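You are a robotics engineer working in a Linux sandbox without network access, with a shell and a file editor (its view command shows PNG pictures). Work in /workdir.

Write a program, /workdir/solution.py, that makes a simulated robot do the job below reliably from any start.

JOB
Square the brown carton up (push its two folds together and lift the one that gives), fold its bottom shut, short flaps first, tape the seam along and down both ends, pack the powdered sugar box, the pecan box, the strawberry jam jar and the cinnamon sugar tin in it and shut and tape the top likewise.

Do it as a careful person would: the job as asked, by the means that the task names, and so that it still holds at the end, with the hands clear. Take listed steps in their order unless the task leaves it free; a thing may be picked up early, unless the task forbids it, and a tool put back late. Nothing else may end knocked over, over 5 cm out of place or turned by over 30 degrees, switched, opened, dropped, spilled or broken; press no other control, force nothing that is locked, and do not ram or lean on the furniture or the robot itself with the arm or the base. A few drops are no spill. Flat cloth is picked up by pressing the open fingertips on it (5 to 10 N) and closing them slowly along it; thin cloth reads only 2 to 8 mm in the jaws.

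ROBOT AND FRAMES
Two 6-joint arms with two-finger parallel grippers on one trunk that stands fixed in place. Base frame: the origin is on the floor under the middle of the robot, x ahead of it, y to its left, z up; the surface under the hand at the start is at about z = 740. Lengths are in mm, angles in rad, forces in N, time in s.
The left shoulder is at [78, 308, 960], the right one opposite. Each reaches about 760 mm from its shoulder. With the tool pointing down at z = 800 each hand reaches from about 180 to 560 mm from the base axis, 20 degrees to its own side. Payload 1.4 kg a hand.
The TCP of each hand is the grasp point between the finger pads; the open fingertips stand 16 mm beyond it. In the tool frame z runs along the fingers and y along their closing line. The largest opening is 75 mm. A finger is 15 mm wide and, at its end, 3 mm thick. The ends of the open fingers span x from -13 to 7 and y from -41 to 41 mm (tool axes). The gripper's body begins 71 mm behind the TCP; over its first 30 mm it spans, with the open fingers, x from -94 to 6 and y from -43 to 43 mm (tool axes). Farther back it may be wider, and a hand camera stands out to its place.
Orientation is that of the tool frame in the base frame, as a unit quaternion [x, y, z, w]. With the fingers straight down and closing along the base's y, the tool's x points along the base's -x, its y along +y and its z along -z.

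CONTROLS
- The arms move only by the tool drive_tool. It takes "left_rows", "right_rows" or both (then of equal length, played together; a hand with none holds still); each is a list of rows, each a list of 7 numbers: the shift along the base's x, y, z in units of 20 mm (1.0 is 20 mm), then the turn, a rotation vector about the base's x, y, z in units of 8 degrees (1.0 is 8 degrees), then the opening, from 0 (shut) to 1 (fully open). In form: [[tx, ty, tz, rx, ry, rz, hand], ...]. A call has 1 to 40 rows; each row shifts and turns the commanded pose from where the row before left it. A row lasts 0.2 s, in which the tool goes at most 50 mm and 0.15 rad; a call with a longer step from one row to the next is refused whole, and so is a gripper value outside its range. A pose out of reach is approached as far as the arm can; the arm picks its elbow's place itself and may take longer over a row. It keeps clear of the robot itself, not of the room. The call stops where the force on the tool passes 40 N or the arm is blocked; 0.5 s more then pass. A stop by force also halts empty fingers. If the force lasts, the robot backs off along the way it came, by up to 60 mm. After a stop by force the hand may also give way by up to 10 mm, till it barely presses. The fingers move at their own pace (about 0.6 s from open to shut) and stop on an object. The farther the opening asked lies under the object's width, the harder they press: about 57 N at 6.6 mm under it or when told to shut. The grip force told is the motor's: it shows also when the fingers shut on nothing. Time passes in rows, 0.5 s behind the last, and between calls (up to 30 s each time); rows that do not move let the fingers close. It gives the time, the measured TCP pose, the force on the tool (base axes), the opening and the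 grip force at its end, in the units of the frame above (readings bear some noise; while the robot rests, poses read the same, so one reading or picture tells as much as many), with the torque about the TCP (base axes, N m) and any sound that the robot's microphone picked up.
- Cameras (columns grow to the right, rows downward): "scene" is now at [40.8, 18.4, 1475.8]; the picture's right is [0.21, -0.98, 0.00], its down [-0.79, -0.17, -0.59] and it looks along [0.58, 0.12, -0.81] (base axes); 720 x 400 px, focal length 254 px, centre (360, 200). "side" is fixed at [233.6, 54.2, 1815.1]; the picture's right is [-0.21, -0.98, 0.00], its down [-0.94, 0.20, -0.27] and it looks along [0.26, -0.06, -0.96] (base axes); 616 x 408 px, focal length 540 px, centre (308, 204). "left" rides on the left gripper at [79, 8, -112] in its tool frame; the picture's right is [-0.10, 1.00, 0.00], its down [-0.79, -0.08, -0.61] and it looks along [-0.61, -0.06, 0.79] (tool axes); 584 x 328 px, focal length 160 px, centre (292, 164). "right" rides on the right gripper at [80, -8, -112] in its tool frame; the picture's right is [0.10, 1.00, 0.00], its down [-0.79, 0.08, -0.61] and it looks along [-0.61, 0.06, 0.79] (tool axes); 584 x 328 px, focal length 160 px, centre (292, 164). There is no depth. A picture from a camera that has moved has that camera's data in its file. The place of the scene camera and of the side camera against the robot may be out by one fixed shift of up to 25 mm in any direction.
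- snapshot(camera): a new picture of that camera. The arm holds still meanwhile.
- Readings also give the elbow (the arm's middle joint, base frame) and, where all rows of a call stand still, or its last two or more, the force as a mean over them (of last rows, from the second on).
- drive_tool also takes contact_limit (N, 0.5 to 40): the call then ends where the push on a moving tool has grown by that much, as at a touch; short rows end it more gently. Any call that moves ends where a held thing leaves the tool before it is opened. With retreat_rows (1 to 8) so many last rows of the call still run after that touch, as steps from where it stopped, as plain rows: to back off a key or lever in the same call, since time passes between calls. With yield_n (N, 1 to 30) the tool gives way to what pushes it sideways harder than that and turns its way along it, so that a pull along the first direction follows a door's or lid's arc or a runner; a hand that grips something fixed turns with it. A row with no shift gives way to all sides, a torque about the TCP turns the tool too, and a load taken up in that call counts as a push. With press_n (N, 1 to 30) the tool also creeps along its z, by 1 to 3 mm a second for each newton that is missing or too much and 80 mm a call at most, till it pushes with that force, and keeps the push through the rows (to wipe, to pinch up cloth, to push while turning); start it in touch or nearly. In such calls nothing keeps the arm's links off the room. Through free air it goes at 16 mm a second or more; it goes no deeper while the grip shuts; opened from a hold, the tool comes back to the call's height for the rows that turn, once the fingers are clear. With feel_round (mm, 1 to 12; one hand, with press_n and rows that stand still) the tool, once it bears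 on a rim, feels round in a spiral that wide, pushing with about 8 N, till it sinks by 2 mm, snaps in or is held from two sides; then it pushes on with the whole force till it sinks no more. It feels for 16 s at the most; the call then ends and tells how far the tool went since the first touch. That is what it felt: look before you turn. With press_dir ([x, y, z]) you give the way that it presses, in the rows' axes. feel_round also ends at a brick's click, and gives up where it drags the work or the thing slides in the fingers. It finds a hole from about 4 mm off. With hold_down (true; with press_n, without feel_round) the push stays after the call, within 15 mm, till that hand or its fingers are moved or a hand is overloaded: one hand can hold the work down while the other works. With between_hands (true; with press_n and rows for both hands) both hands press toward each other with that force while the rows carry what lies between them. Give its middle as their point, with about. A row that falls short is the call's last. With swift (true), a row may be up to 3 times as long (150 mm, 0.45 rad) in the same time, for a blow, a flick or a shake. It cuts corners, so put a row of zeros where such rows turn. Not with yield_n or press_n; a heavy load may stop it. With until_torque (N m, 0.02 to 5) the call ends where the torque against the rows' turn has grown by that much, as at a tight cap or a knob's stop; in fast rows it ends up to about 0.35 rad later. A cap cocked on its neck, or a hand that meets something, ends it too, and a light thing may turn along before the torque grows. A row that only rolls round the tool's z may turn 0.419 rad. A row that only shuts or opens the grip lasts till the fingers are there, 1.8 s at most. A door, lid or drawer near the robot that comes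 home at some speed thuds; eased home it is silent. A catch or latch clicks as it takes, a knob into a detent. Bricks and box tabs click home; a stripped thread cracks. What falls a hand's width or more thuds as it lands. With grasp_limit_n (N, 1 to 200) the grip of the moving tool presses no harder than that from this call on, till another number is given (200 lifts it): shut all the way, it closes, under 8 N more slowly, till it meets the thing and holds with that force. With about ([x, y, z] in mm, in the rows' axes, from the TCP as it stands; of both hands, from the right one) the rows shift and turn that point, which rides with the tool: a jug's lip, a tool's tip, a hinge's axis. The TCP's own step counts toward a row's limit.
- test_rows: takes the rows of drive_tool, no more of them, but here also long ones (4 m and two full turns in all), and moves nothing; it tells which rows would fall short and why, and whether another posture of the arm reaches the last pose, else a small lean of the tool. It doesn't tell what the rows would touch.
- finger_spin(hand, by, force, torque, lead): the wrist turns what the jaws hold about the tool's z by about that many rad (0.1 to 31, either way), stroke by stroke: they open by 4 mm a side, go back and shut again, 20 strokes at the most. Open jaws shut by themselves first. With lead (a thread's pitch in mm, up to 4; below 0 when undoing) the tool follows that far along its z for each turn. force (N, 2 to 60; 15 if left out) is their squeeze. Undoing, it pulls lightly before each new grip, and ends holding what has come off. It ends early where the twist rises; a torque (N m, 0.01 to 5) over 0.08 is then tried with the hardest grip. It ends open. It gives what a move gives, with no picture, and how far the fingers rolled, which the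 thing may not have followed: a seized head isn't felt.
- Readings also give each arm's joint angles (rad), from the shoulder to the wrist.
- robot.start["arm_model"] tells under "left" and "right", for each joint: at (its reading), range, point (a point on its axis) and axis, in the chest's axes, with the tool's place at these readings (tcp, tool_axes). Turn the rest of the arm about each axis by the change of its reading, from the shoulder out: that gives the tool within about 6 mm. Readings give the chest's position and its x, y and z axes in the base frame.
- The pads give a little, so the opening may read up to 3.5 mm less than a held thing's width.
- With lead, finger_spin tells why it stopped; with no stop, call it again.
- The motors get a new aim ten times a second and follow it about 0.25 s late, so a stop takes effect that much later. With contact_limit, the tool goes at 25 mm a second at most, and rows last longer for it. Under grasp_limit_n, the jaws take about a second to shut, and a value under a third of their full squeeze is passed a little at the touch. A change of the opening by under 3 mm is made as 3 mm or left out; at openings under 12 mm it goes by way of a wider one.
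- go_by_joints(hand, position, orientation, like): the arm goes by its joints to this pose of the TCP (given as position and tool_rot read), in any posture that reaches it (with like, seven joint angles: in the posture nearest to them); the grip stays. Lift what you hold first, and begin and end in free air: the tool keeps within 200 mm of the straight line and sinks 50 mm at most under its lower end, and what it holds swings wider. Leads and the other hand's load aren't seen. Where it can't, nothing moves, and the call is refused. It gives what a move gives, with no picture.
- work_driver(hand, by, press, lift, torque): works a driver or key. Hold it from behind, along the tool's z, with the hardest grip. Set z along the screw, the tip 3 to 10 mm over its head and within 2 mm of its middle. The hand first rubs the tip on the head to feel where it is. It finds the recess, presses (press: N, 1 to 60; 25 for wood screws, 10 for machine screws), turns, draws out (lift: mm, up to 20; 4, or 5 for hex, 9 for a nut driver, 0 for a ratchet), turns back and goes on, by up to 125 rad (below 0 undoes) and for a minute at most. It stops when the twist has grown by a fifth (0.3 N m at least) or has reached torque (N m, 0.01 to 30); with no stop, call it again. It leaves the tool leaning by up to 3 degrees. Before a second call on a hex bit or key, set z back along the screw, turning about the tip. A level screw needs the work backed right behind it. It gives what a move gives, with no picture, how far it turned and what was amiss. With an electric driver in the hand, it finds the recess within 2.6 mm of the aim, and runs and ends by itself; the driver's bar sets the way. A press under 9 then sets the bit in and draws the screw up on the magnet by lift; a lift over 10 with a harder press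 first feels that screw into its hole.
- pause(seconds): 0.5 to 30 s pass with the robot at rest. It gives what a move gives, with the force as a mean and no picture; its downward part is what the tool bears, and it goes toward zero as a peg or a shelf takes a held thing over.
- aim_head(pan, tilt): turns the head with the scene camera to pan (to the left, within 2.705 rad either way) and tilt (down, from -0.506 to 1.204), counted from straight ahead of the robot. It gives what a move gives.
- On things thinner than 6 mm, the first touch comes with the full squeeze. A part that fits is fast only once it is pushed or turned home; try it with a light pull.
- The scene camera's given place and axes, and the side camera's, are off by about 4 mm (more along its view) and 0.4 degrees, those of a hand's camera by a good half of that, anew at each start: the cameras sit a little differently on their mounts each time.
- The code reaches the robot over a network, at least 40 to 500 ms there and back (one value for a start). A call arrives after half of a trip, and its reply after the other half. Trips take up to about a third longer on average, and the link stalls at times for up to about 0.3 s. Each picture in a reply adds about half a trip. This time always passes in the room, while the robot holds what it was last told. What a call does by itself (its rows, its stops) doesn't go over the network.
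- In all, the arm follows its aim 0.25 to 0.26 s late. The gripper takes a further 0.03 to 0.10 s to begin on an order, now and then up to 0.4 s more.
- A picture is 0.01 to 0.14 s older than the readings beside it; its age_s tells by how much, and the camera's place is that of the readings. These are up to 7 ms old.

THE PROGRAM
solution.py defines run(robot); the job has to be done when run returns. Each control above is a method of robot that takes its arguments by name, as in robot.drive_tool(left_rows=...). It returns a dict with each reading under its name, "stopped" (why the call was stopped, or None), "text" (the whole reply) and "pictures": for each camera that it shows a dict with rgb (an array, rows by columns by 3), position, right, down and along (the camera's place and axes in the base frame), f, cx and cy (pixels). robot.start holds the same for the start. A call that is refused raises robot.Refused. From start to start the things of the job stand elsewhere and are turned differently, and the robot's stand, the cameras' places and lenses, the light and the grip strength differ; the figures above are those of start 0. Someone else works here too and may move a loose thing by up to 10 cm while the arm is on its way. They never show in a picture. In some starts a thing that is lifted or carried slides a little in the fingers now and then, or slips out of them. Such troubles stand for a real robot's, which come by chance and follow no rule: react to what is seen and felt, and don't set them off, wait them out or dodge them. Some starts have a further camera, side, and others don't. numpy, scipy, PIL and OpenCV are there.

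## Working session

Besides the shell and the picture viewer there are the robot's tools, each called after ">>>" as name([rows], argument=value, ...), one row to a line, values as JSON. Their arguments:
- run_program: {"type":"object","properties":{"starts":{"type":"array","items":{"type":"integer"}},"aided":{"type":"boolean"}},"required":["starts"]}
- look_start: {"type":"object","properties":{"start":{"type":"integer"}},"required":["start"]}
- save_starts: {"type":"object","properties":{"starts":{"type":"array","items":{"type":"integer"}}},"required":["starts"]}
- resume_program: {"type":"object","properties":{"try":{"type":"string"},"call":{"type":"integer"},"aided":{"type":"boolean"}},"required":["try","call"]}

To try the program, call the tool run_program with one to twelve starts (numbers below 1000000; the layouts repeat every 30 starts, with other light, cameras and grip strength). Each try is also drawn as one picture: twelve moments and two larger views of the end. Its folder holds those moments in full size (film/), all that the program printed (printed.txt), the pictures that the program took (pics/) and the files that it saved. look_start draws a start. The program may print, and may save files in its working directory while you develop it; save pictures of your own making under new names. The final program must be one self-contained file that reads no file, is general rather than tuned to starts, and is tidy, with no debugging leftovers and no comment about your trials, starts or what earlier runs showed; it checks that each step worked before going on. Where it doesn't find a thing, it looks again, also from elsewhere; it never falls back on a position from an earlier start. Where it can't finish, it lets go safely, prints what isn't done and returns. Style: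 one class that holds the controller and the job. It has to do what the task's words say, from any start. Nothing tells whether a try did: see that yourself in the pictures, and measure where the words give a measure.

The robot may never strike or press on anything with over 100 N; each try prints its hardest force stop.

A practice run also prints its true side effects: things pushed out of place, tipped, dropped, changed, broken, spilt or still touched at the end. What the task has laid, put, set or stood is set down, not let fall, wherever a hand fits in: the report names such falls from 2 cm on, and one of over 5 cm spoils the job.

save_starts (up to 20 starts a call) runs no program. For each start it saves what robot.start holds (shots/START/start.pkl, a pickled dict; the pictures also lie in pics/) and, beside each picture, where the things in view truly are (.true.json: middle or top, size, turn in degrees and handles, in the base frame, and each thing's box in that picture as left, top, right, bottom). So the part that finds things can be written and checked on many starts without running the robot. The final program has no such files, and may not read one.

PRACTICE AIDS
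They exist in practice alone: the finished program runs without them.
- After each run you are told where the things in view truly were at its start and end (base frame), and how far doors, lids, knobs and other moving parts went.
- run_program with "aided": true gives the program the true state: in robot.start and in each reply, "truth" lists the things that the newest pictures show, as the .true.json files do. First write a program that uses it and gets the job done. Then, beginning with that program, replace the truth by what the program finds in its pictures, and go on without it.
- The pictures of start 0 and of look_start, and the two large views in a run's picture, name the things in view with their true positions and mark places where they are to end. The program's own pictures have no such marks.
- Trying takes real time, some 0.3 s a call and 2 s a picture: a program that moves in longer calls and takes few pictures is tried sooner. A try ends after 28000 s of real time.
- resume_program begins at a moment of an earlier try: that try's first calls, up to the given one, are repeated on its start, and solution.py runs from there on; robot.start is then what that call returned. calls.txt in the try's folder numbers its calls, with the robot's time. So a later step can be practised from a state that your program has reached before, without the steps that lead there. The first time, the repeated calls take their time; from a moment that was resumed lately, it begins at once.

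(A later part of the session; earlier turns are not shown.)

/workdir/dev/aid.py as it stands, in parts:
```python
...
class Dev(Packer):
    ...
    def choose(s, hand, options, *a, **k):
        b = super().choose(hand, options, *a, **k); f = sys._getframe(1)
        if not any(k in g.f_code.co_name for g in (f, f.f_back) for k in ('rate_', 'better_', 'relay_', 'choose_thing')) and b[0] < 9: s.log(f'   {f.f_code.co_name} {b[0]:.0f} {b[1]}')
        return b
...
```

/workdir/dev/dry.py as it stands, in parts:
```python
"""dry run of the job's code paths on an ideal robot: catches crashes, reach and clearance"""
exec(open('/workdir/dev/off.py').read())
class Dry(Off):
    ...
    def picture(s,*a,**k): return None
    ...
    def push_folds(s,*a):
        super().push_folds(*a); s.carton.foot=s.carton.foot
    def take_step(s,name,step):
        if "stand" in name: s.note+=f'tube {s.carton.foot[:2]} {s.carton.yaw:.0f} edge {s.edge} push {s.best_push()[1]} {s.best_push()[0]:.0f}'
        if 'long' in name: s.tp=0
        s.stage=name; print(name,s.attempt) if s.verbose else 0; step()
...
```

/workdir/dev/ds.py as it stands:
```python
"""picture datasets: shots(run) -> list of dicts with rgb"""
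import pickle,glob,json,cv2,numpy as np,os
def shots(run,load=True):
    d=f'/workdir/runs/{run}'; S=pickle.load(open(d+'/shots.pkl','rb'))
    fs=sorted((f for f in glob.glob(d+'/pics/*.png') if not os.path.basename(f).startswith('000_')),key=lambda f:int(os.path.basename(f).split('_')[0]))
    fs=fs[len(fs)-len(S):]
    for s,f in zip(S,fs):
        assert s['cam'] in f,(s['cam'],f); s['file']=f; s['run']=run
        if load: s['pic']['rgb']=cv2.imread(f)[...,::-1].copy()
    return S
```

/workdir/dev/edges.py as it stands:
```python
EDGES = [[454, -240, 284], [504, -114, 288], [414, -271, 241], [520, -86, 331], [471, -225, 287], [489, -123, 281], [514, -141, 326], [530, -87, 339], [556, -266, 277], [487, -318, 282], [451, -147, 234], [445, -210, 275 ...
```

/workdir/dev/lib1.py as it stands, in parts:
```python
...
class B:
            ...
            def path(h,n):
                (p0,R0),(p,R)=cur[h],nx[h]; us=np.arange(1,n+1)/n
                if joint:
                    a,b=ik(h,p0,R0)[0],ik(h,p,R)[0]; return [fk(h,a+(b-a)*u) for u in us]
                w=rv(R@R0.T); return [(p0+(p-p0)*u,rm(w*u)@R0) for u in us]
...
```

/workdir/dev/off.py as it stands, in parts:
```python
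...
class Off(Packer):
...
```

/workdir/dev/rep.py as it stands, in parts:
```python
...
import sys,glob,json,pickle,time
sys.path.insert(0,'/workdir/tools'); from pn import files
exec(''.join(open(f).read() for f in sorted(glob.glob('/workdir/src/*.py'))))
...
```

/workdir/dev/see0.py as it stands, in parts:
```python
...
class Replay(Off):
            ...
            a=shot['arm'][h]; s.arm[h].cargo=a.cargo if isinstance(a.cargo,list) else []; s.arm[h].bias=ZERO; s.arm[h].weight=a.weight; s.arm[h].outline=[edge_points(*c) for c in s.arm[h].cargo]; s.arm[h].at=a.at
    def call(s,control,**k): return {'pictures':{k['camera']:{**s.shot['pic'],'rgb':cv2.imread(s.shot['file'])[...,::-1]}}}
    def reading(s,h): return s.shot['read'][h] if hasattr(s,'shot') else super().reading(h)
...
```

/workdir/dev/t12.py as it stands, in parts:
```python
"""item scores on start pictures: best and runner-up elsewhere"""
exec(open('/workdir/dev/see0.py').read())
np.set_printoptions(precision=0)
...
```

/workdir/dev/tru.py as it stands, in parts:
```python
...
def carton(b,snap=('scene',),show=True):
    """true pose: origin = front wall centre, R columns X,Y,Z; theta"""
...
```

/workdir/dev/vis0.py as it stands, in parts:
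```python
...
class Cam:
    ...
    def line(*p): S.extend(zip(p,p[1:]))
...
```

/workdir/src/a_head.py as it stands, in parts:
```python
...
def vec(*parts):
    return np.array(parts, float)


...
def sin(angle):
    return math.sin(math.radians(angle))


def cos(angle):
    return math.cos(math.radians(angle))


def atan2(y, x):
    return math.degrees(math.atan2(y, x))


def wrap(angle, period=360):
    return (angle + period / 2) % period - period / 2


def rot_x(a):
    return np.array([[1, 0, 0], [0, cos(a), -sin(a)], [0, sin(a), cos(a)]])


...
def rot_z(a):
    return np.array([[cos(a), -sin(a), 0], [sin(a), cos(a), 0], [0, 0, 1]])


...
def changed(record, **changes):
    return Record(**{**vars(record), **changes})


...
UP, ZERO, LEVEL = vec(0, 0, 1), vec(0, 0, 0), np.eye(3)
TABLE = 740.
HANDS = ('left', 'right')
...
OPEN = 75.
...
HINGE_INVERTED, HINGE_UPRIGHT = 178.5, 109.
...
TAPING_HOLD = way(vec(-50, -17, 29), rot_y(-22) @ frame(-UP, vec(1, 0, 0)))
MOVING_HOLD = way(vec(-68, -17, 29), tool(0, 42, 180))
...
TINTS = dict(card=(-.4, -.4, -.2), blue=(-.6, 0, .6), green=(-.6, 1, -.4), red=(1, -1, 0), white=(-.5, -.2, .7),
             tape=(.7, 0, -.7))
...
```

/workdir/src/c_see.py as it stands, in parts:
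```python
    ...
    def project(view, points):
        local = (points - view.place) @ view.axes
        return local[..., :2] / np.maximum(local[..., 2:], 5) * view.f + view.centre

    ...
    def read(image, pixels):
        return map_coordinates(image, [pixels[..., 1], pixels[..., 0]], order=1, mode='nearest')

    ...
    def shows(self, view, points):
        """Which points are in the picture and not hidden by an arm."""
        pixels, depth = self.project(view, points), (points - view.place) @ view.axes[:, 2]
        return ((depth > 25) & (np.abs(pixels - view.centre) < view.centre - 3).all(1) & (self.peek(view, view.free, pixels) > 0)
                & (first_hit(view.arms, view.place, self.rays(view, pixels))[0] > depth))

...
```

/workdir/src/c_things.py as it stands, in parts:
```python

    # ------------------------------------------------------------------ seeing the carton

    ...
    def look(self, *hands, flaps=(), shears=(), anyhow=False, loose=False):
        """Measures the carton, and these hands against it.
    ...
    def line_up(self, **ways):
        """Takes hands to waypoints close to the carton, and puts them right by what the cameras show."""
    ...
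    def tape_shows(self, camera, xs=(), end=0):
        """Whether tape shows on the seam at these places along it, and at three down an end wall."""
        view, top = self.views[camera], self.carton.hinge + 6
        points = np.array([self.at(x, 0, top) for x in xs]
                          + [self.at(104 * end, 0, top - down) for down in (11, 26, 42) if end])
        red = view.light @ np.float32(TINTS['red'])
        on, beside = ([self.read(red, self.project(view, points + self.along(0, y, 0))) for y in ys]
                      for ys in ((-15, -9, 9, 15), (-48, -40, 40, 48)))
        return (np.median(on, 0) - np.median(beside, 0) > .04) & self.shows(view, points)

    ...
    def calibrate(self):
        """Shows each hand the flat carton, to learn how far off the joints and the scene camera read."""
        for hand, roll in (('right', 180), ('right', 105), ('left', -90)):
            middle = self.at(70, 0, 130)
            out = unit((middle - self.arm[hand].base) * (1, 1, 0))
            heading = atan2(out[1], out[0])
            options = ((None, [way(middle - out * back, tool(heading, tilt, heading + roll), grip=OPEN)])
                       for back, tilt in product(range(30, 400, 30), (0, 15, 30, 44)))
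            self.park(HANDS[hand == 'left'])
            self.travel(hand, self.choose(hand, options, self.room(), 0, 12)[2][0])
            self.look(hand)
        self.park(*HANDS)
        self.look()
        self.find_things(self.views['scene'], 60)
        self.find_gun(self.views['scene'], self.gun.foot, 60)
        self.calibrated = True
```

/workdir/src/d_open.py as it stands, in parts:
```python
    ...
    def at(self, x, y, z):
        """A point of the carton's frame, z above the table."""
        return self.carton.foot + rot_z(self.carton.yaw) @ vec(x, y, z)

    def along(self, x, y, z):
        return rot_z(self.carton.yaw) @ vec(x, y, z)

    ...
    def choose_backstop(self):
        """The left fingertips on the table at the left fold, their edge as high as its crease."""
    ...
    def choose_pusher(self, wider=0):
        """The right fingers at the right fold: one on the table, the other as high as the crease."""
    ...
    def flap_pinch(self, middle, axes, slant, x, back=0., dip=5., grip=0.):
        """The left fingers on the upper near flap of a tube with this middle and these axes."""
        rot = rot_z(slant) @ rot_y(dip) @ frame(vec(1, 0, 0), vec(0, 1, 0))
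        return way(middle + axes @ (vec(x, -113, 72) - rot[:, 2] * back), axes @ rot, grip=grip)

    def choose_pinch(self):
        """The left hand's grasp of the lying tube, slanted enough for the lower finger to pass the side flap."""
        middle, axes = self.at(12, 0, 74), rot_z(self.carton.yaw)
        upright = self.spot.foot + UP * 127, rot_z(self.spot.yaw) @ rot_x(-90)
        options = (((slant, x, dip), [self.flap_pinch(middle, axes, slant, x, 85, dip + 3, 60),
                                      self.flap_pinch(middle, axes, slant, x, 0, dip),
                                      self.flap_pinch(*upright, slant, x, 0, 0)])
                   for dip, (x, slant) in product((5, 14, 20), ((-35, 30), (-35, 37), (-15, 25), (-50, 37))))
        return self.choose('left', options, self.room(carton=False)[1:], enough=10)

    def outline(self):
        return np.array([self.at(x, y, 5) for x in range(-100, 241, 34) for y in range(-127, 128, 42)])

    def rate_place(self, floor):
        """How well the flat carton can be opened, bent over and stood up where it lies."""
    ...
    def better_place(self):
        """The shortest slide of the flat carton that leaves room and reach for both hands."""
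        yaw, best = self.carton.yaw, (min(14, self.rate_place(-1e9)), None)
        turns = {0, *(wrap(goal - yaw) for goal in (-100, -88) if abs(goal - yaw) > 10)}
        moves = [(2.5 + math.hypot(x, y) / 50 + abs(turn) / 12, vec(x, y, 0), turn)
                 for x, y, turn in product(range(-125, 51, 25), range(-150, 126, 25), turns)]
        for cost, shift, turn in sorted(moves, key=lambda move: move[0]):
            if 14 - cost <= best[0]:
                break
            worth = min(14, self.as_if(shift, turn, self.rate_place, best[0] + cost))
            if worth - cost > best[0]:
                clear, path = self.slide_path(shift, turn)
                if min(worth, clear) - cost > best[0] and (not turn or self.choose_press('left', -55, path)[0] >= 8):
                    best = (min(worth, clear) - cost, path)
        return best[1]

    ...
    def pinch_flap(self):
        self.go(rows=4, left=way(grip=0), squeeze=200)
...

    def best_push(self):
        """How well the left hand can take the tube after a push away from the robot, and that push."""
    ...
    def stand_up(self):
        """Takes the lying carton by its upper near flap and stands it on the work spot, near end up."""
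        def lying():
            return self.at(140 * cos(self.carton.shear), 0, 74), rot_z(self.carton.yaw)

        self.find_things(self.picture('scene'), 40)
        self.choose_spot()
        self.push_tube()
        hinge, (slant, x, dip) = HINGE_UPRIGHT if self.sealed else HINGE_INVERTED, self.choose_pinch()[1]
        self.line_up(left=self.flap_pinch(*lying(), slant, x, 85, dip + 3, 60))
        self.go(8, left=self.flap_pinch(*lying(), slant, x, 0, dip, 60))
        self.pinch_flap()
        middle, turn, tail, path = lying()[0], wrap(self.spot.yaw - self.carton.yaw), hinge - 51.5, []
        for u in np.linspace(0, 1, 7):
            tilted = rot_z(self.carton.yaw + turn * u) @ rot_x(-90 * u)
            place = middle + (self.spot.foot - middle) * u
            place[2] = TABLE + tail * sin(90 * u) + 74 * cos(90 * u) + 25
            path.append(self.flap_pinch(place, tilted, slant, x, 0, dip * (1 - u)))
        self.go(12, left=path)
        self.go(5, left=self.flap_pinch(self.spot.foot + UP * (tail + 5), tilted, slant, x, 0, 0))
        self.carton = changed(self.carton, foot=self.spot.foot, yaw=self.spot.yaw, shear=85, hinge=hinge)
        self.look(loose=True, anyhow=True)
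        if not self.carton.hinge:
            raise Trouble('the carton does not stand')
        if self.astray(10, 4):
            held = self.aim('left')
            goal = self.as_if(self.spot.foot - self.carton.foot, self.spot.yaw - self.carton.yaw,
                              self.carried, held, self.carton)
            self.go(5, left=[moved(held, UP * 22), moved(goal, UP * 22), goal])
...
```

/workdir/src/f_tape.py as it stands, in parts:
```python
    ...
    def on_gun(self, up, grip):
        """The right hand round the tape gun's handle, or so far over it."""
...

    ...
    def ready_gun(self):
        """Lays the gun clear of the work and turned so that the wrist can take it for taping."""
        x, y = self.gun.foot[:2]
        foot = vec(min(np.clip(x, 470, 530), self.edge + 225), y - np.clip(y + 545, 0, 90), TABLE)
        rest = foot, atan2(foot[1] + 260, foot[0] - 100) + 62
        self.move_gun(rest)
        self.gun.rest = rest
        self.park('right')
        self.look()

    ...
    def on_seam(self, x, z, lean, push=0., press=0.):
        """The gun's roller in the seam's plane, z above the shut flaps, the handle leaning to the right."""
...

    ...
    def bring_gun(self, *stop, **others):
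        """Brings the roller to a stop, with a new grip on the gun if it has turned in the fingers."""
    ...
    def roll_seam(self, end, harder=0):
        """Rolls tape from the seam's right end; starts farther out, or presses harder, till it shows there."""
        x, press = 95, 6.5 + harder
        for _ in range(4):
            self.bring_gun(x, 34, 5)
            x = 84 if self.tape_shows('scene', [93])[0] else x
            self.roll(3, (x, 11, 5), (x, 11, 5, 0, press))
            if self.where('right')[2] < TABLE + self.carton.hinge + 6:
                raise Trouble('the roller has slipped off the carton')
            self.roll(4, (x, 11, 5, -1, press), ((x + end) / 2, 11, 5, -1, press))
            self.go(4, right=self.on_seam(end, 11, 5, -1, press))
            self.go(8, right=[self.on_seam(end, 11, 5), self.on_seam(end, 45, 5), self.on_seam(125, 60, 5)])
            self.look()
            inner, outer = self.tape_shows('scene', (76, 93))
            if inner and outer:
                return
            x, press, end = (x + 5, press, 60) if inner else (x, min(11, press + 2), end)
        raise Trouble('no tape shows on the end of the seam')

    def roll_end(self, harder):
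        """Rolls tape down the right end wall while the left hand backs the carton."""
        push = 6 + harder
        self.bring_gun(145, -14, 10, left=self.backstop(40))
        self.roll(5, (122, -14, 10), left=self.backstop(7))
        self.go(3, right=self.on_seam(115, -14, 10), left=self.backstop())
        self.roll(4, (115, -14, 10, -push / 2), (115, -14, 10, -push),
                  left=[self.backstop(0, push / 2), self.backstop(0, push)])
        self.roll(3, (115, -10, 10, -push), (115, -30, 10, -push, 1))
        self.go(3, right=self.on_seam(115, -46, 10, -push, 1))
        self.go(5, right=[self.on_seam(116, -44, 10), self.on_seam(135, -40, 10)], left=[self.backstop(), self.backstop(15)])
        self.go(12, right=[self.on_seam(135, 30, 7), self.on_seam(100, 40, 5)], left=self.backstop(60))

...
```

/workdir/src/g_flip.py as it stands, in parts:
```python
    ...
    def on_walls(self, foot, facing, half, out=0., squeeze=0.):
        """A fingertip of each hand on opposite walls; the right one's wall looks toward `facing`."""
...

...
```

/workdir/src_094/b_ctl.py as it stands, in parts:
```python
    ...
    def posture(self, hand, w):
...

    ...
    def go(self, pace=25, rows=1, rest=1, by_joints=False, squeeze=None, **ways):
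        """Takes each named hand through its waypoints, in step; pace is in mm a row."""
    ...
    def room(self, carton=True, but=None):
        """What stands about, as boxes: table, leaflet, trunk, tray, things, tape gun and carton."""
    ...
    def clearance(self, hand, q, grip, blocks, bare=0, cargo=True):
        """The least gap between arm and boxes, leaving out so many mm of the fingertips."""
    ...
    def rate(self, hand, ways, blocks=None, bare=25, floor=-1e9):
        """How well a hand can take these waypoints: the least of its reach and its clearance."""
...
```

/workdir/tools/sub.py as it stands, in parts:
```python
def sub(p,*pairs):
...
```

View /workdir/view/a.png

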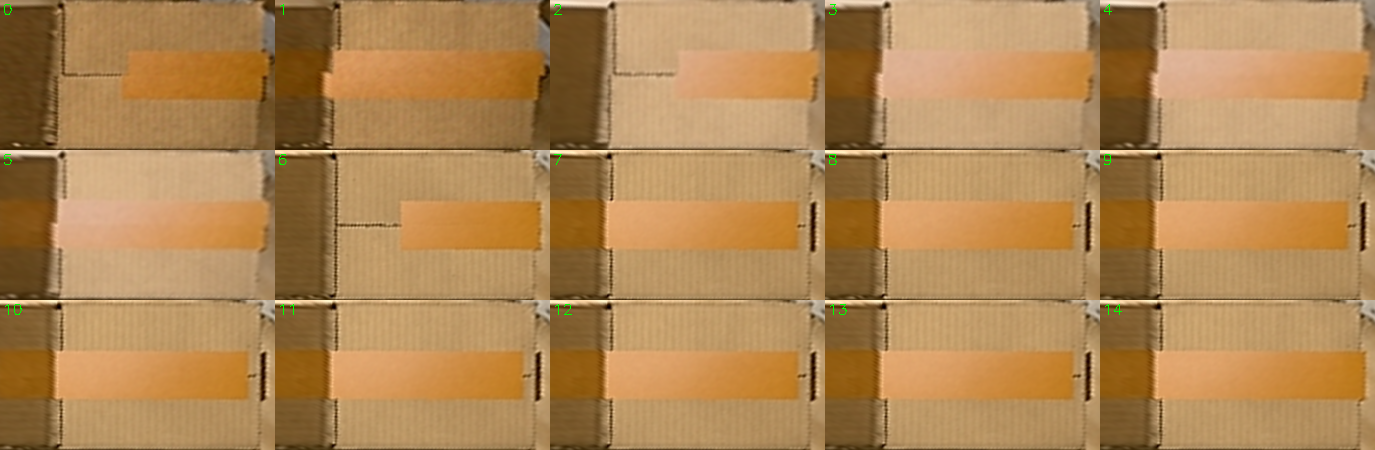

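```bash
cd /workdir && cat > /tmp/e4.py <<'EOF'
import sys; sys.path.insert(0,'/workdir/tools')
from sub import sub
sub('c_things.py',
 (('''        """Whether tape shows on the seam at these''','''        view, top ='''),'''        """Whether tape shows on the seam at these places along it, and at three down an end wall.

        Tape is redder than the card beside it; where it gleams, it is bluer as well.
        """
'''),
 (("        red = view.light @ np.float32(TINTS['red'])","    # ---------"),'''        on, beside = (np.median([[self.read(channel, self.project(view, points + self.along(0, y, 0)))
                                  for channel in cv2.split(view.light)] for y in ys], 0)
                      for ys in ((-15, -9, 9, 15), (-48, -40, 40, 48)))
        red, green, blue = on - beside
        return (red - green + .75 * np.maximum(0, blue - green) > .045) & self.shows(view, points)

'''))
sub('f_tape.py',
 ("""        x, press = 95, 6.5 + harder
        for _ in range(4):
            self.bring_gun(x, 34, 5)
            x = 84 if self.tape_shows('scene', [93])[0] else x
""","""        self.look()
        x, press = 84 if self.tape_shows('scene', [93])[0] else 95, 6.5 + harder
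        for _ in range(4):
            self.bring_gun(x, 34, 5)
"""),
 ("(x + 5, press, 60) if inner else (x, min(11, press + 2), end)","(x + 5, press, 60) if inner else (84 if outer else x, min(11, press + 2), end)"),
 ("self.on_seam(135, 30, 7), self.on_seam(100, 40, 5)]","self.on_seam(135, 30, 7), self.on_seam(125, 60, 5)]"))
EOF
python3 /tmp/e4.py; (python3 dev/dry.py $(seq 0 14) > /tmp/a1 & python3 dev/dry.py $(seq 15 29) > /tmp/a2; wait); cat /tmp/a1 /tmp/a2 | cut -c1-330
```

```text
0  tube [ 404. -240.] -102 edge 284 push 35 10  10s
1  tube [ 504. -114.] -100 edge 288 push 0 10  12s
2  tube [ 389. -271.] -88 edge 241 push 90 6  10s
3  tube [ 445. -111.] -83 edge 331 push 60 9  11s
4  tube [ 396. -300.] -88 edge 287 push 90 8 pick^.r.room3=1 12s
5  tube [ 489. -173.] -100 edge 281 push 0 12  11s
6  tube [ 439. -141.] -88 edge 326 push 60 9 pick^.l.room3=0 13s
7  tube [ 430. -162.] -92 edge 339 push 60 9  12s
8  tube [ 406. -266.] -108 edge 277 push 35 10  11s
9  tube [ 462. -318.] -119 edge 282 push 0 12 skim.l.ik=1 carry.l.ik=1 bend_over.l.ik=2 bring_to_spotT^.l.ik=-6 bring_to_spot^.l.ik=-6 12s
10  tube [ 451. -147.] -108 edge 234 push 0 12  10s
11  tube [ 420. -185.] -90 edge 275 push 60 9  11s
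12  tube [ 396. -242.] -88 edge 276 push 90 8  12s
13  tube [ 404. -111.] -104 edge 236 push 60 9 take_ends^.r.room9=-2 11s
14  tube [ 405. -139.] -100 edge 234 push 35 10 take_ends^.r.room9=-2 11s
15  tube [ 416. -180.] -90 edge 337 push 60 9  11s
16  tube [ 403. -101.] -100 edge 231 push 60 8 take_ends^.r.room9=-2 11s
17  tube [ 508. -262.] -100 edge 332 push 0 12  12s
18  tube [ 417. -270.] -98 edge 284 push 35 10 skim.l.room6=1 10s
19  tube [ 470. -154.] -100 edge 283 push 0 11  11s
20  tube [ 383. -287.] -100 edge 274 push 60 9 skim.l.room6=1 14s
21  tube [ 431. -176.] -100 edge 222 push 35 10  11s
22  tube [ 395. -190.] -97 edge 277 push 60 9  11s
23  tube [ 382. -318.] -109 edge 286 push 35 10 skim.l.room6=1 bring_to_spotT^.l.ik=-6 bring_to_spot^.l.ik=-6 10s
24  tube [ 401. -274.] -92 edge 277 push 90 8 skim.l.room5=-3 carry.l.room5=-3 bend_over.l.room5=-3 bring_to_spotT^.l.ik=-6 bring_to_spot^.l.ik=-6 10s
25  tube [ 411. -239.] -100 edge 235 push 35 10  10s
26  tube [ 420. -223.] -88 edge 335 push 60 8  12s
27  tube [ 423. -211.] -88 edge 333 push 60 9  12s
28  tube [ 455. -275.] -100 edge 237 push 0 12  11s
29  tube [ 474. -149.] -88 edge 329 push 35 10  12s
```

```bash
cd /workdir && cat > dev/v6.py <<'EOF'
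exec(open('/workdir/dev/off.py').read())
for st in map(int,sys.argv[1:]):
    P=Off(st); g=P.gun; print(st,'edge',P.edge,'tray',P.tray.foot[:2],round(P.tray.yaw),'gun',g.foot[:2],round(g.yaw),'carton',P.carton.foot[:2],round(P.carton.yaw),[t.foot[:2].round().tolist() for t in P.things])
    g.held='right'
    for yaw in (-100,-88,-76):
        print(' yaw',yaw)
        for y in range(-250,-391,-35):
            o=f'  y{y}'
            for x in range(380,501,30):
                P.carton=changed(P.carton,foot=vec(x,y,740),yaw=yaw)
                o+=f' | {P.choose_backstop()[0]:3.0f}{P.choose_pusher()[0]:4.0f}{P.best_push()[0]+6:4.0f}{P.rate_place(-1e9):4.0f}'
            print(o)
EOF
python3 dev/v6.py 24 18; python3 tools/pn.py 2 1 - 094_54#5s 094_69#5s
```

```text
24 edge 277 tray [420.  11.] -30 gun [ 508. -569.] 6 carton [ 451. -249.] -92 [[354.0, -7.0], [437.0, -56.0], [404.0, 77.0], [487.0, 29.0]]
 yaw -100
  y-250 |  -7  37  15  -7 |  -7  35  15  -7 |  -7  31  18  -7 |  -7  22  18  -7 |   3  31  18  -8
  y-285 |  -2  26  15  -2 |  -7  21  15  -7 |  -7  36  18  -7 |  -5  29  17  -5 |   2  20  18   2
  y-320 |   1  37  15   1 |  -5  31  15  -5 |  -2  25  18  -2 |   1  16  17   1 |  -2  30  18  -2
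  y-355 |  13  15  15   5 |  11  36  15  11 |   6  31  18   6 |   9  25  18   9 |   4  16  18   4
  y-390 |  19  29  15   5 |  10  24  15  10 |   7  17  18   7 |   4  28  18   4 | -19  21  18 -19
 yaw -88
  y-250 | -11  37  12 -11 |  -7  30  14  -7 |  -5  20  15  -5 |  -4  31  16  -4 |   0  22  18   0
  y-285 |  -1  18  12  -1 |   1  36  14   1 |  -4  29  15  -4 |  -7  20  16  -7 |  -4  28  18  -4
  y-320 |   7  32  12   5 |  -2  25  14  -2 |  -1  16  15  -1 |   2  25  16   2 |  11  15  18  11
  y-355 |  17  18  12   5 |   6  28  14   6 |  10  20  15  10 |   8  13  16   8 |   7 -10  18 -10
  y-390 |  26  20  11   5 |  20  13  11  11 |  15  -4  12  -4 |   7 -19  11 -19 |   4 -31  13 -31
 yaw -76
  y-250 |  -2  32   4  -8 | -11  23   6 -11 |  -7  29   7  -7 |  -7  19  10  -7 |  -4   6  10  -4
  y-285 |   2  21   4   2 |   3  28   6   3 |   4  18   7   4 |  -2   4  10  -2 |  -7 -20  10 -20
  y-320 |  12  25   4   4 |   6  14   6   6 |   4  -8   7  -8 |   1 -23  10 -23 |   3 -39  10 -39
  y-355 |  22   7   4   4 |  20 -15   6 -15 |  15 -29   4 -29 |   9 -43   4 -43 |   7 -58  -8 -58
  y-390 |  26 -48 -17 -48 |  26 -41 -18 -41 |  20 -50 -19 -50 |  16 -64 -22 -64 |  10 -78 -28 -78
18 edge 284 tray [444.  42.] 169 gun [ 499. -610.] 8 carton [ 442. -270.] -98 [[501.0, 81.0], [406.0, 99.0], [482.0, -15.0], [388.0, 2.0]]
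 yaw -100
  y-250 |  -7  37  15  -7 |  -7  35  15  -7 |  -9  31  18  -9 | -13  22  18 -13 |  -7  31  18  -7
  y-285 |   9  26  15   5 |   5  21  15   5 |   4  36  18   4 |   4  29  17   4 |  -0  20  18  -0
  y-320 |  16  37  15   5 |  15  31  15  15 |  11  25  18  11 |   7  15  17   7 |   4  30  18   4
  y-355 |  22  15  15   5 |  20  36  15  15 |  15  31  18  15 |  11  25  18  11 |   4  16  18   4
  y-390 |  20  29  15   5 |  16  24  15  15 |   7  17  18   7 |   3  28  18   3 | -19  21  18 -19
 yaw -88
  y-250 |  -4  37  12  -4 |  -8  29  14  -8 |  -6  20  15  -6 |  -5  31  16  -5 |  -8  22  18  -8
  y-285 |   7  18  12   5 |   2  36  14   2 |   4  29  15   4 |   4  20  16   4 |   4  28  18   4
  y-320 |  21  32  12   5 |  16  25  14  14 |  13  16  15  13 |  11  25  16  11 |   7  15  18   7
  y-355 |  26  18  12   5 |  26  28  14  14 |  21  20  15  15 |  20  13  16  13 |  14 -10  18 -10
  y-390 |  26  20  10   5 |  17  13  11  11 |  15  -5  12  -5 |  14 -19  10 -19 |   3 -31  13 -31
 yaw -76
  y-250 |   8  32   4   4 |   2  23  10   2 |  -7  29  11  -7 |  -7  18  11  -7 |  -8   6  10  -8
  y-285 |  11  21   4   4 |   8  28  10   8 |   8  18  11   8 |   4   4  11   4 |   4 -20  10 -20
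  y-320 |  19  24   4   4 |  20  14  10  10 |  16  -8  11  -8 |  15 -23  11 -23 |  11 -39  10 -39
  y-355 |  26   7   4   4 |  26 -16  10 -16 |  26 -29  11 -29 |  25 -43   3 -43 |  14 -58  -9 -58
  y-390 |  26 -48 -17 -48 |  26 -41 -18 -41 |  20 -50 -19 -50 |  16 -64 -23 -64 |  13 -78 -28 -78
```

View /workdir/view/a.png

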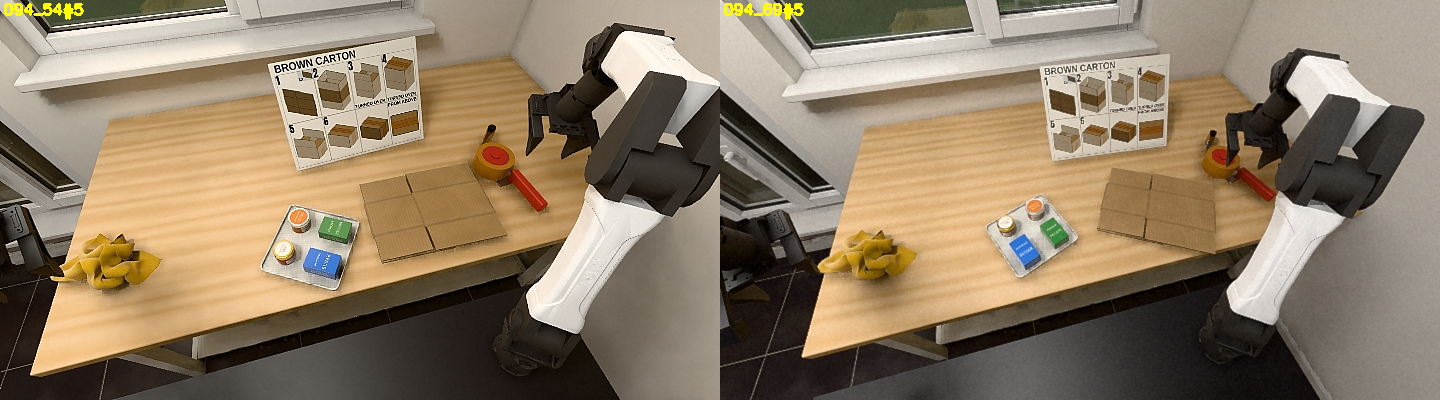

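```bash
cd /workdir && cat > dev/v7.py <<'EOF'
exec(open('/workdir/dev/see0.py').read())
class St(Off):
    def call(s,c,**k): return s.robot.start
tiles=[]
for st in range(30):
    P=St(st); sh=P.robot.start['pictures']['right']; v=P.picture('right')
    g=np.array([[(x,y,740) for y in np.arange(-250,-1250,-4.)] for x in np.arange(900,150,-4.)]); px=np.float32(P.project(v,g))
    im=cv2.remap(np.ascontiguousarray(sh['rgb'][...,::-1]),px[...,0],px[...,1],cv2.INTER_LINEAR); cv2.putText(im,str(st),(2,14),0,.5,(0,255,0))
    for y in (-700,-800,-900): cv2.line(im,((-250-y)//4,0),((-250-y)//4,187),(255,0,0))
    tiles.append(im)
cv2.imwrite('view/a.png',np.vstack([np.hstack(tiles[i:i+6]) for i in range(0,30,6)]))
P=Off(24)
for y in range(-620,-781,-30):
    o=f'{y}'
    for x in range(380,531,30):
        P.gun.foot=vec(x,y,740); P.gun.yaw=atan2(y+260,x-100)+62; P.gun.hold=TAPING_HOLD; a=P.rate('right',[P.on_gun(u,OPEN) for u in (0,70,130)]); P.gun.hold=MOVING_HOLD; b=P.rate('right',[P.on_gun(u,OPEN) for u in (0,70,110)])
        o+=f' | {P.gun.yaw:3.0f}:{a:4.0f}{b:4.0f}'
    print(o)
EOF
python3 dev/v7.py
```

```text
-620 |  10:  17  56 |  13:  16  51 |  15:  15  46 |  18:  14  39 |  20:  13  32 |  22:  13  22
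-650 |   8:  16  51 |  10:  15  46 |  13:  14  40 |  15:  13  33 |  18:  13  25 |  20:   4  12
-680 |   6:  15  45 |   8:  14  40 |  11:  14  34 |  13:  13  26 |  16:   8  15 |  18: -17 -10
-710 |   4:  14  39 |   7:  14  33 |   9:  13  26 |  11:   9  16 |  14: -15  -8 |  16: -31 -24
-740 |   2:  14  31 |   5:  13  24 |   7:   7  14 |  10: -16  -9 |  12: -30 -23 |  14: -45 -38
-770 |   1:  13  21 |   3:   1  11 |   6: -18 -11 |   8: -31 -25 |  10: -46 -39 |  12: -60 -53
```

View /workdir/view/a.png

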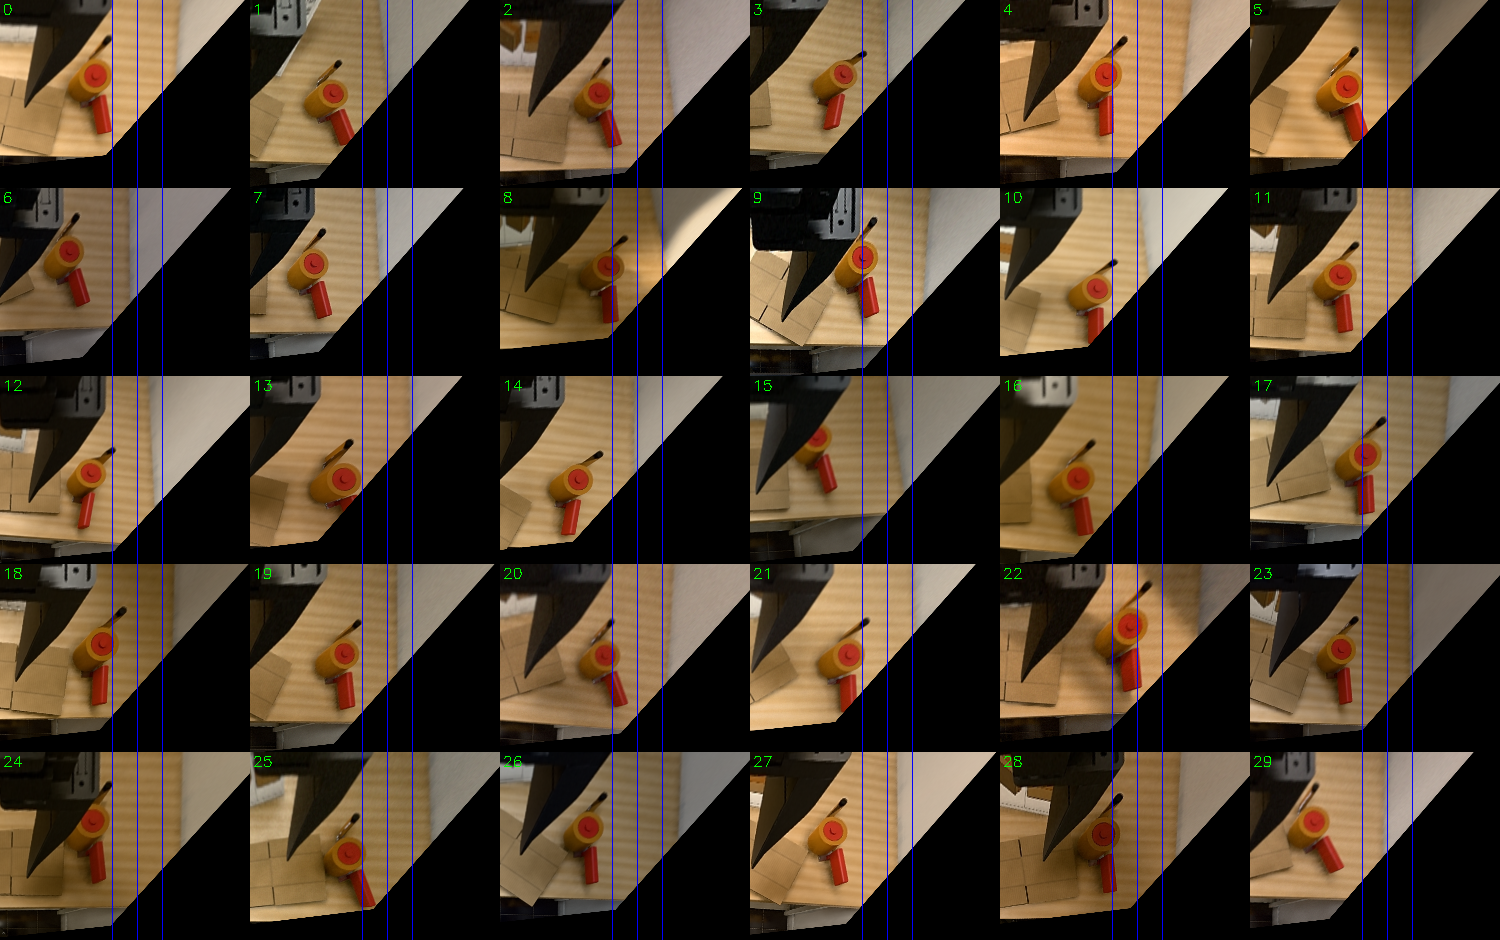

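```bash
cd /workdir && cat > /tmp/e5.py <<'EOF'
import sys; sys.path.insert(0,'/workdir/tools')
from sub import sub
sub('f_tape.py',
 ("""        foot = vec(min(np.clip(x, 470, 530), self.edge + 225), y - np.clip(y + 545, 0, 90), TABLE)
""","""        y = np.clip(np.clip(self.tray.foot[1] - 730, -715, -545), y - 150, y)
        foot = vec(min(np.clip(x, 470, 530), self.edge + 225, y + 1170), y, TABLE)
"""))
sub('d_open.py',("2.5 + math.hypot(x, y) / 50 + abs(turn) / 12","2 + math.hypot(x, y) / 80 + abs(turn) / 14"))
sub('dev/dry.py',("s.note+=f'tube {s.carton.foot[:2]}","s.note+=f'gun {s.gun.foot[:2]} stop {s.bs:.0f} tube {s.carton.foot[:2]}"),("        super().push_folds(*a);","        s.bs=s.choose_backstop()[0]; super().push_folds(*a);"))
EOF
python3 /tmp/e5.py; (python3 dev/dry.py $(seq 0 14) > /tmp/a1 & python3 dev/dry.py $(seq 15 29) > /tmp/a2; wait); cat /tmp/a1 /tmp/a2 | cut -c1-230
```

```text
0  gun [ 509. -625.] stop 15 tube [ 429. -265.] -102 edge 284 push 0 10  10s
1  gun [ 485. -545.] stop 15 tube [ 504. -114.] -100 edge 288 push 0 10  12s
2  gun [ 466. -675.] stop 14 tube [ 414. -321.] -99 edge 241 push 35 10  10s
3  gun [ 530. -574.] stop 18 tube [ 445. -111.] -83 edge 331 push 60 9  11s
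4  gun [ 490. -680.] stop 16 tube [ 396. -300.] -88 edge 287 push 90 8 pick^.r.room3=1 12s
5  gun [ 496. -558.] stop 15 tube [ 489. -173.] -100 edge 281 push 0 12  11s
6  gun [ 530. -604.] stop 20 tube [ 439. -141.] -88 edge 326 push 60 9 pick^.l.room3=0 13s
7  gun [ 530. -551.] stop 18 tube [ 455. -187.] -92 edge 339 push 35 10  12s
8  gun [ 492. -668.] stop 19 tube [ 431. -316.] -108 edge 277 push 0 12  10s
9  gun [ 455. -715.] stop 3 tube [ 462. -318.] -119 edge 282 push 0 12 skim.l.ik=1 carry.l.ik=1 bend_over.l.ik=2 bring_to_spotT^.l.ik=-6 bring_to_spot^.l.ik=-6 14s
10  gun [ 459. -587.] stop 26 tube [ 451. -147.] -108 edge 234 push 0 12  10s
11  gun [ 495. -598.] stop 20 tube [ 420. -210.] -90 edge 275 push 60 9  10s
12  gun [ 455. -715.] stop 11 tube [ 396. -267.] -88 edge 276 push 90 8  12s
13  gun [ 461. -545.] stop 15 tube [ 404. -111.] -104 edge 236 push 60 9 take_ends^.r.room9=-2 10s
14  gun [ 459. -545.] stop 15 tube [ 405. -139.] -100 edge 234 push 35 10 take_ends^.r.room9=-2 11s
15  gun [ 525. -645.] stop 19 tube [ 441. -280.] -90 edge 337 push 35 10  11s
16  gun [ 456. -545.] stop 15 tube [ 403. -101.] -100 edge 231 push 60 8 take_ends^.r.room9=-2 12s
17  gun [ 530. -634.] stop 26 tube [ 458. -262.] -88 edge 332 push 35 10  13s
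18  gun [ 482. -688.] stop 15 tube [ 392. -295.] -98 edge 284 push 60 9  10s
19  gun [ 498. -545.] stop 15 tube [ 470. -154.] -100 edge 283 push 0 11  11s
20  gun [ 455. -715.] stop 17 tube [ 408. -362.] -100 edge 274 push 35 10  14s
21  gun [ 447. -593.] stop 14 tube [ 431. -176.] -100 edge 222 push 35 10  11s
22  gun [ 492. -648.] stop 16 tube [ 470. -290.] -97 edge 277 push 0 12  11s
23  gun [ 455. -715.] stop 6 tube [ 407. -368.] -109 edge 286 push 0 11 stand_up.l.ik=0 bring_to_spotT^.l.ik=-6 bring_to_spot^.l.ik=-6 11s
24  gun [ 455. -715.] stop 12 tube [ 401. -374.] -92 edge 277 push 90 8 stand_up.l.ik=-6 bring_to_spotT^.l.ik=-6 bring_to_spot^.l.ik=-6 11s
25  gun [ 460. -654.] stop 14 tube [ 411. -264.] -100 edge 235 push 35 10  10s
26  gun [ 529. -634.] stop 15 tube [ 495. -273.] -100 edge 335 push 0 12  10s
27  gun [ 530. -609.] stop 15 tube [ 473. -261.] -100 edge 333 push 0 12  11s
28  gun [ 462. -701.] stop 22 tube [ 405. -325.] -100 edge 237 push 35 10  11s
29  gun [ 530. -545.] stop 22 tube [ 474. -149.] -88 edge 329 push 35 10  12s
```

```bash
cd /workdir && cat > /tmp/e6.py <<'EOF'
import sys; sys.path.insert(0,'/workdir/tools')
from sub import sub
sub('f_tape.py',("-715, -545)","-715, -565)"))
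sub('d_open.py',
 (("    def choose_pinch(self):","    def outline"),'''    def raising(self, u, slant, x, dip, back=0., grip=0., lift=25.):
        """The left fingers on the tube, this share of the way from where it lies to standing on the spot."""
        middle, tail = self.at(140 * cos(max(85, self.carton.shear)), 0, 0), 57.5 if self.sealed else 127
        axes = rot_z(self.carton.yaw + wrap(self.spot.yaw - self.carton.yaw) * u) @ rot_x(-90 * u)
        place = middle + (self.spot.foot - middle) * u + UP * (tail * sin(90 * u) + 74 * cos(90 * u) + lift)
        return self.flap_pinch(place, axes, slant, x, back, dip * (1 - u) + back / 28, grip)

    def choose_pinch(self):
        """The left hand's grasp of the lying tube, slanted enough for the lower finger to pass the side flap."""
        options = (((slant, x, dip), [self.raising(0, slant, x, dip, 85, 60, 0), self.raising(0, slant, x, dip, lift=0),
                                      *(self.raising(u, slant, x, dip) for u in (.25, .5, 1))])
                   for dip, (x, slant) in product((5, 14, 20), ((-35, 30), (-35, 37), (-15, 25), (-50, 37), (-65, 40))))
        return self.choose('left', options, self.room(carton=False)[1:], enough=10)

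'''),
 (("        def lying():","        self.find_things"),""),
 (("        hinge, (slant, x, dip) = HINGE_UPRIGHT","        self.carton = changed(self.carton, foot=self.spot.foot, yaw=self.spot.yaw, shear=85"),
  """        hinge, pinch = HINGE_UPRIGHT if self.sealed else HINGE_INVERTED, self.choose_pinch()[1]
        self.line_up(left=self.raising(0, *pinch, 85, 60, 0))
        self.go(8, left=self.raising(0, *pinch, 0, 60, 0))
        self.pinch_flap()
        self.go(12, left=[self.raising(u, *pinch) for u in np.linspace(0, 1, 7)])
        self.go(5, left=self.raising(1, *pinch, lift=5))
"""))
sub('d_open.py',("140 * cos(max(85, self.carton.shear))","140 * cos(self.carton.shear if self.carton.shear > 70 else 85)"))
EOF
python3 /tmp/e6.py; python3 dev/dry.py 23 24 13 9 20 | cut -c1-250; cat > dev/v8.py <<'EOF'
exec(open('/workdir/dev/off.py').read())
for st in map(int,sys.argv[1:]):
    P=Off(st); print(P.spot)
    for hinge in (HINGE_INVERTED,HINGE_UPRIGHT):
        P.carton=changed(P.carton,foot=P.spot.foot,yaw=P.spot.yaw,hinge=hinge,shear=90)
        for f,half,out in ((-90,74,30),(-90,104,30),(-90,74,0),(-45,74,0),(0,74,0),(0,104,30)):
            w=P.on_walls(P.spot.foot,P.spot.yaw+f,half,out)
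            print(hinge,f,half,out,*[(P.posture(h,w[h])[0].round(),round(P.posture(h,w[h])[1])) for h in HANDS])
EOF
python3 dev/v8.py 24
```

```text
23  gun [ 455. -715.] stop 6 tube [ 407. -368.] -109 edge 286 push 0 11 bring_to_spotT^.l.ik=-6 bring_to_spot^.l.ik=-6 11s
24  gun [ 455. -715.] stop 7 tube [ 401. -349.] -92 edge 277 push 120 5 stand_up.l.ik=-5 bring_to_spotT^.l.ik=-6 bring_to_spot^.l.ik=-6 11s
13  gun [ 461. -565.] stop 15 tube [ 404. -111.] -104 edge 236 push 60 9 take_ends^.r.room9=-2 10s
9  gun [ 455. -715.] stop 3 tube [ 462. -318.] -119 edge 282 push 0 12 skim.l.ik=1 carry.l.ik=1 bend_over.l.ik=2 bring_to_spotT^.l.ik=-6 bring_to_spot^.l.ik=-6 14s
20  gun [ 455. -715.] stop 17 tube [ 408. -362.] -100 edge 274 push 35 8  15s
namespace(foot=array([ 425., -265.,  740.]), yaw=-63.63682445529228)
178.5 -90 74 30 (array([-34.,  64.,  51.,  10., -61.,  31.]), 14) (array([-13., -14., 137.,  34.,  24., -43.]), 23)
178.5 -90 104 30 (array([-32.,  71.,  36.,  20., -63.,  34.]), 6) (array([-18., -19., 140.,  38.,  26., -48.]), 20)
178.5 -90 74 0 (array([-37.,  59.,  61.,   2., -59.,  28.]), 19) (array([ -8.,  -9., 133.,  31.,  22., -39.]), 27)
178.5 -45 74 0 (array([-44.,  39., 102., -32., -36.,  12.]), 39) (array([-16.,   9., 114.,  44.,  31., -66.]), 44)
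178.5 0 74 0 (array([-59.,  35., 110., -40.,  -4.,   1.]), 43) (array([-14.,  27.,  90.,  60.,  33., -84.]), 28)
178.5 0 104 30 (array([-58.,  26., 127., -47.,  -5.,   1.]), 33) (array([-20.,  37.,  73.,  70.,  33., -92.]), 18)
109.0 -90 74 30 (array([-36.,  73.,  40.,  24., -54.,  41.]), 8) (array([-13.,  -5., 147.,  14.,  24., -43.]), 13)
109.0 -90 104 30 (array([-33.,  86.,  14.,  40., -56.,  44.]), -7) (array([-18., -10., 151.,  17.,  26., -48.]), 9)
109.0 -90 74 0 (array([-39.,  67.,  52.,  15., -52.,  38.]), 14) (array([ -8.,   0., 143.,  11.,  22., -39.]), 17)
109.0 -45 74 0 (array([-46.,  46.,  97., -24., -32.,  17.]), 37) (array([-16.,  16., 123.,  28.,  31., -66.]), 37)
109.0 0 74 0 (array([-59.,  43., 105., -33.,  -4.,   2.]), 41) (array([-14.,  32.,  99.,  46.,  33., -84.]), 34)
109.0 0 104 30 (array([-59.,  35., 122., -42.,  -5.,   2.]), 38) (array([-20.,  41.,  83.,  57.,  33., -92.]), 26)
```

```bash
cd /workdir && cat > dev/v9.py <<'EOF'
exec(open('/workdir/dev/off.py').read())
P=Off(24); P.gun.held='right'
for foot,yaw in (((491,-376),-92),((461,-376),-92),((431,-376),-92),((470,-365),-100),((440,-365),-100),((410,-365),-100),((440,-365),-108)):
    P.carton=changed(P.carton,foot=vec(*foot,740),yaw=yaw,shear=88); b=P.choose_pinch(); print(foot,yaw,round(b[0]),b[1])
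    for w in b[2]:
        q,m=P.posture('left',w); print('   ',q.round(),round(m),[round(P.clearance('left',q,w.grip or 0,[k],25)) for k in P.room(False)[1:]])
EOF
python3 dev/v9.py
```

```text
(491, -376) -92 1 (25, -15, 5)
    [-68.  55.  95. -52.   1.  90.] 28 [305, 4, 163, 146, 141, 205, 197]
    [-68.  74.  59. -38.   1.  90.] 17 [270, 1, 162, 168, 151, 242, 230]
    [-66.  59.  53.  -9.   3.  68.] 14 [284, 83, 237, 242, 219, 290, 270]
    [-62.  62.  28.  19.   1.  47.] 2 [280, 93, 257, 257, 237, 293, 279]
    [-48.  50.  49.  16. -14.   7.] 13 [222, 139, 205, 191, 179, 209, 196]
(461, -376) -92 -9 (25, -15, 14)
    [-71.  48.  95. -35.   4.  89.] 29 [339, -9, 197, 180, 178, 236, 234]
    [-71.  68.  63. -27.   4.  89.] 19 [302, 9, 189, 199, 175, 273, 253]
    [-68.  58.  50.   2.   2.  68.] 13 [302, 73, 251, 251, 234, 301, 286]
    [-62.  64.  21.  28.  -2.  47.] -1 [289, 84, 264, 262, 243, 298, 286]
    [-48.  50.  49.  16. -14.   7.] 13 [222, 139, 205, 191, 179, 209, 196]
(431, -376) -92 -9 (25, -15, 20)
    [-75.  44.  93. -23.   7.  87.] 31 [370, -9, 221, 203, 204, 263, 264]
    [-74.  65.  64. -18.   6.  88.] 20 [332, -4, 210, 209, 196, 286, 275]
    [-69.  57.  48.   9.   2.  67.] 12 [321, 64, 261, 257, 243, 310, 300]
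    [-63.  64.  19.  32.  -3.  47.] -3 [300, 84, 268, 264, 247, 302, 292]
    [-48.  50.  49.  16. -14.   7.] 13 [222, 139, 205, 191, 179, 209, 196]
(470, -365) -100 13 (25, -15, 5)
    [-65.  50. 106. -58. -10.  91.] 27 [294, 13, 146, 123, 135, 186, 177]
    [-66.  66.  76. -48.  -9.  91.] 26 [269, 14, 153, 139, 140, 230, 213]
    [-65.  52.  67. -16.  -3.  70.] 22 [284, 75, 234, 236, 214, 281, 261]
    [-61.  54.  43.  12.  -4.  49.] 10 [280, 123, 256, 255, 235, 288, 274]
    [-48.  50.  49.  16. -14.   7.] 13 [222, 139, 205, 191, 179, 209, 196]
(440, -365) -100 7 (25, -15, 14)
    [-68.  42. 106. -41.  -6.  92.] 26 [328, 7, 178, 164, 169, 218, 215]
    [-69.  60.  80. -36.  -6.  91.] 27 [302, 13, 180, 172, 164, 256, 237]
    [-67.  50.  64.  -5.  -4.  70.] 20 [303, 67, 247, 245, 229, 292, 278]
    [-62.  54.  39.  19.  -6.  49.] 8 [289, 122, 262, 260, 241, 294, 282]
    [-48.  50.  49.  16. -14.   7.] 13 [222, 139, 205, 191, 179, 209, 196]
(410, -365) -100 -6 (25, -15, 20)
    [-72.  37. 105. -29.  -3.  91.] 27 [360, -6, 204, 189, 193, 245, 246]
    [-72.  56.  81. -27.  -2.  91.] 27 [333, 0, 200, 196, 185, 269, 260]
    [-69.  49.  63.   2.  -4.  70.] 19 [322, 57, 258, 252, 239, 301, 292]
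    [-63.  54.  38.  23.  -8.  49.] 7 [300, 124, 267, 262, 245, 298, 289]
    [-48.  50.  49.  16. -14.   7.] 13 [222, 139, 205, 191, 179, 209, 196]
(440, -365) -108 14 (25, -15, 5)
    [-62.  47. 112. -61. -21.  93.] 25 [291, 19, 136, 115, 130, 169, 170]
    [-65.  62.  86. -53. -18.  92.] 26 [277, 14, 141, 125, 138, 215, 211]
    [-65.  47.  75. -19.  -9.  71.] 26 [291, 63, 234, 233, 214, 278, 260]
    [-62.  50.  50.   9.  -7.  50.] 13 [284, 138, 256, 254, 235, 287, 274]
    [-48.  50.  49.  16. -14.   7.] 13 [222, 139, 205, 191, 179, 209, 196]
```

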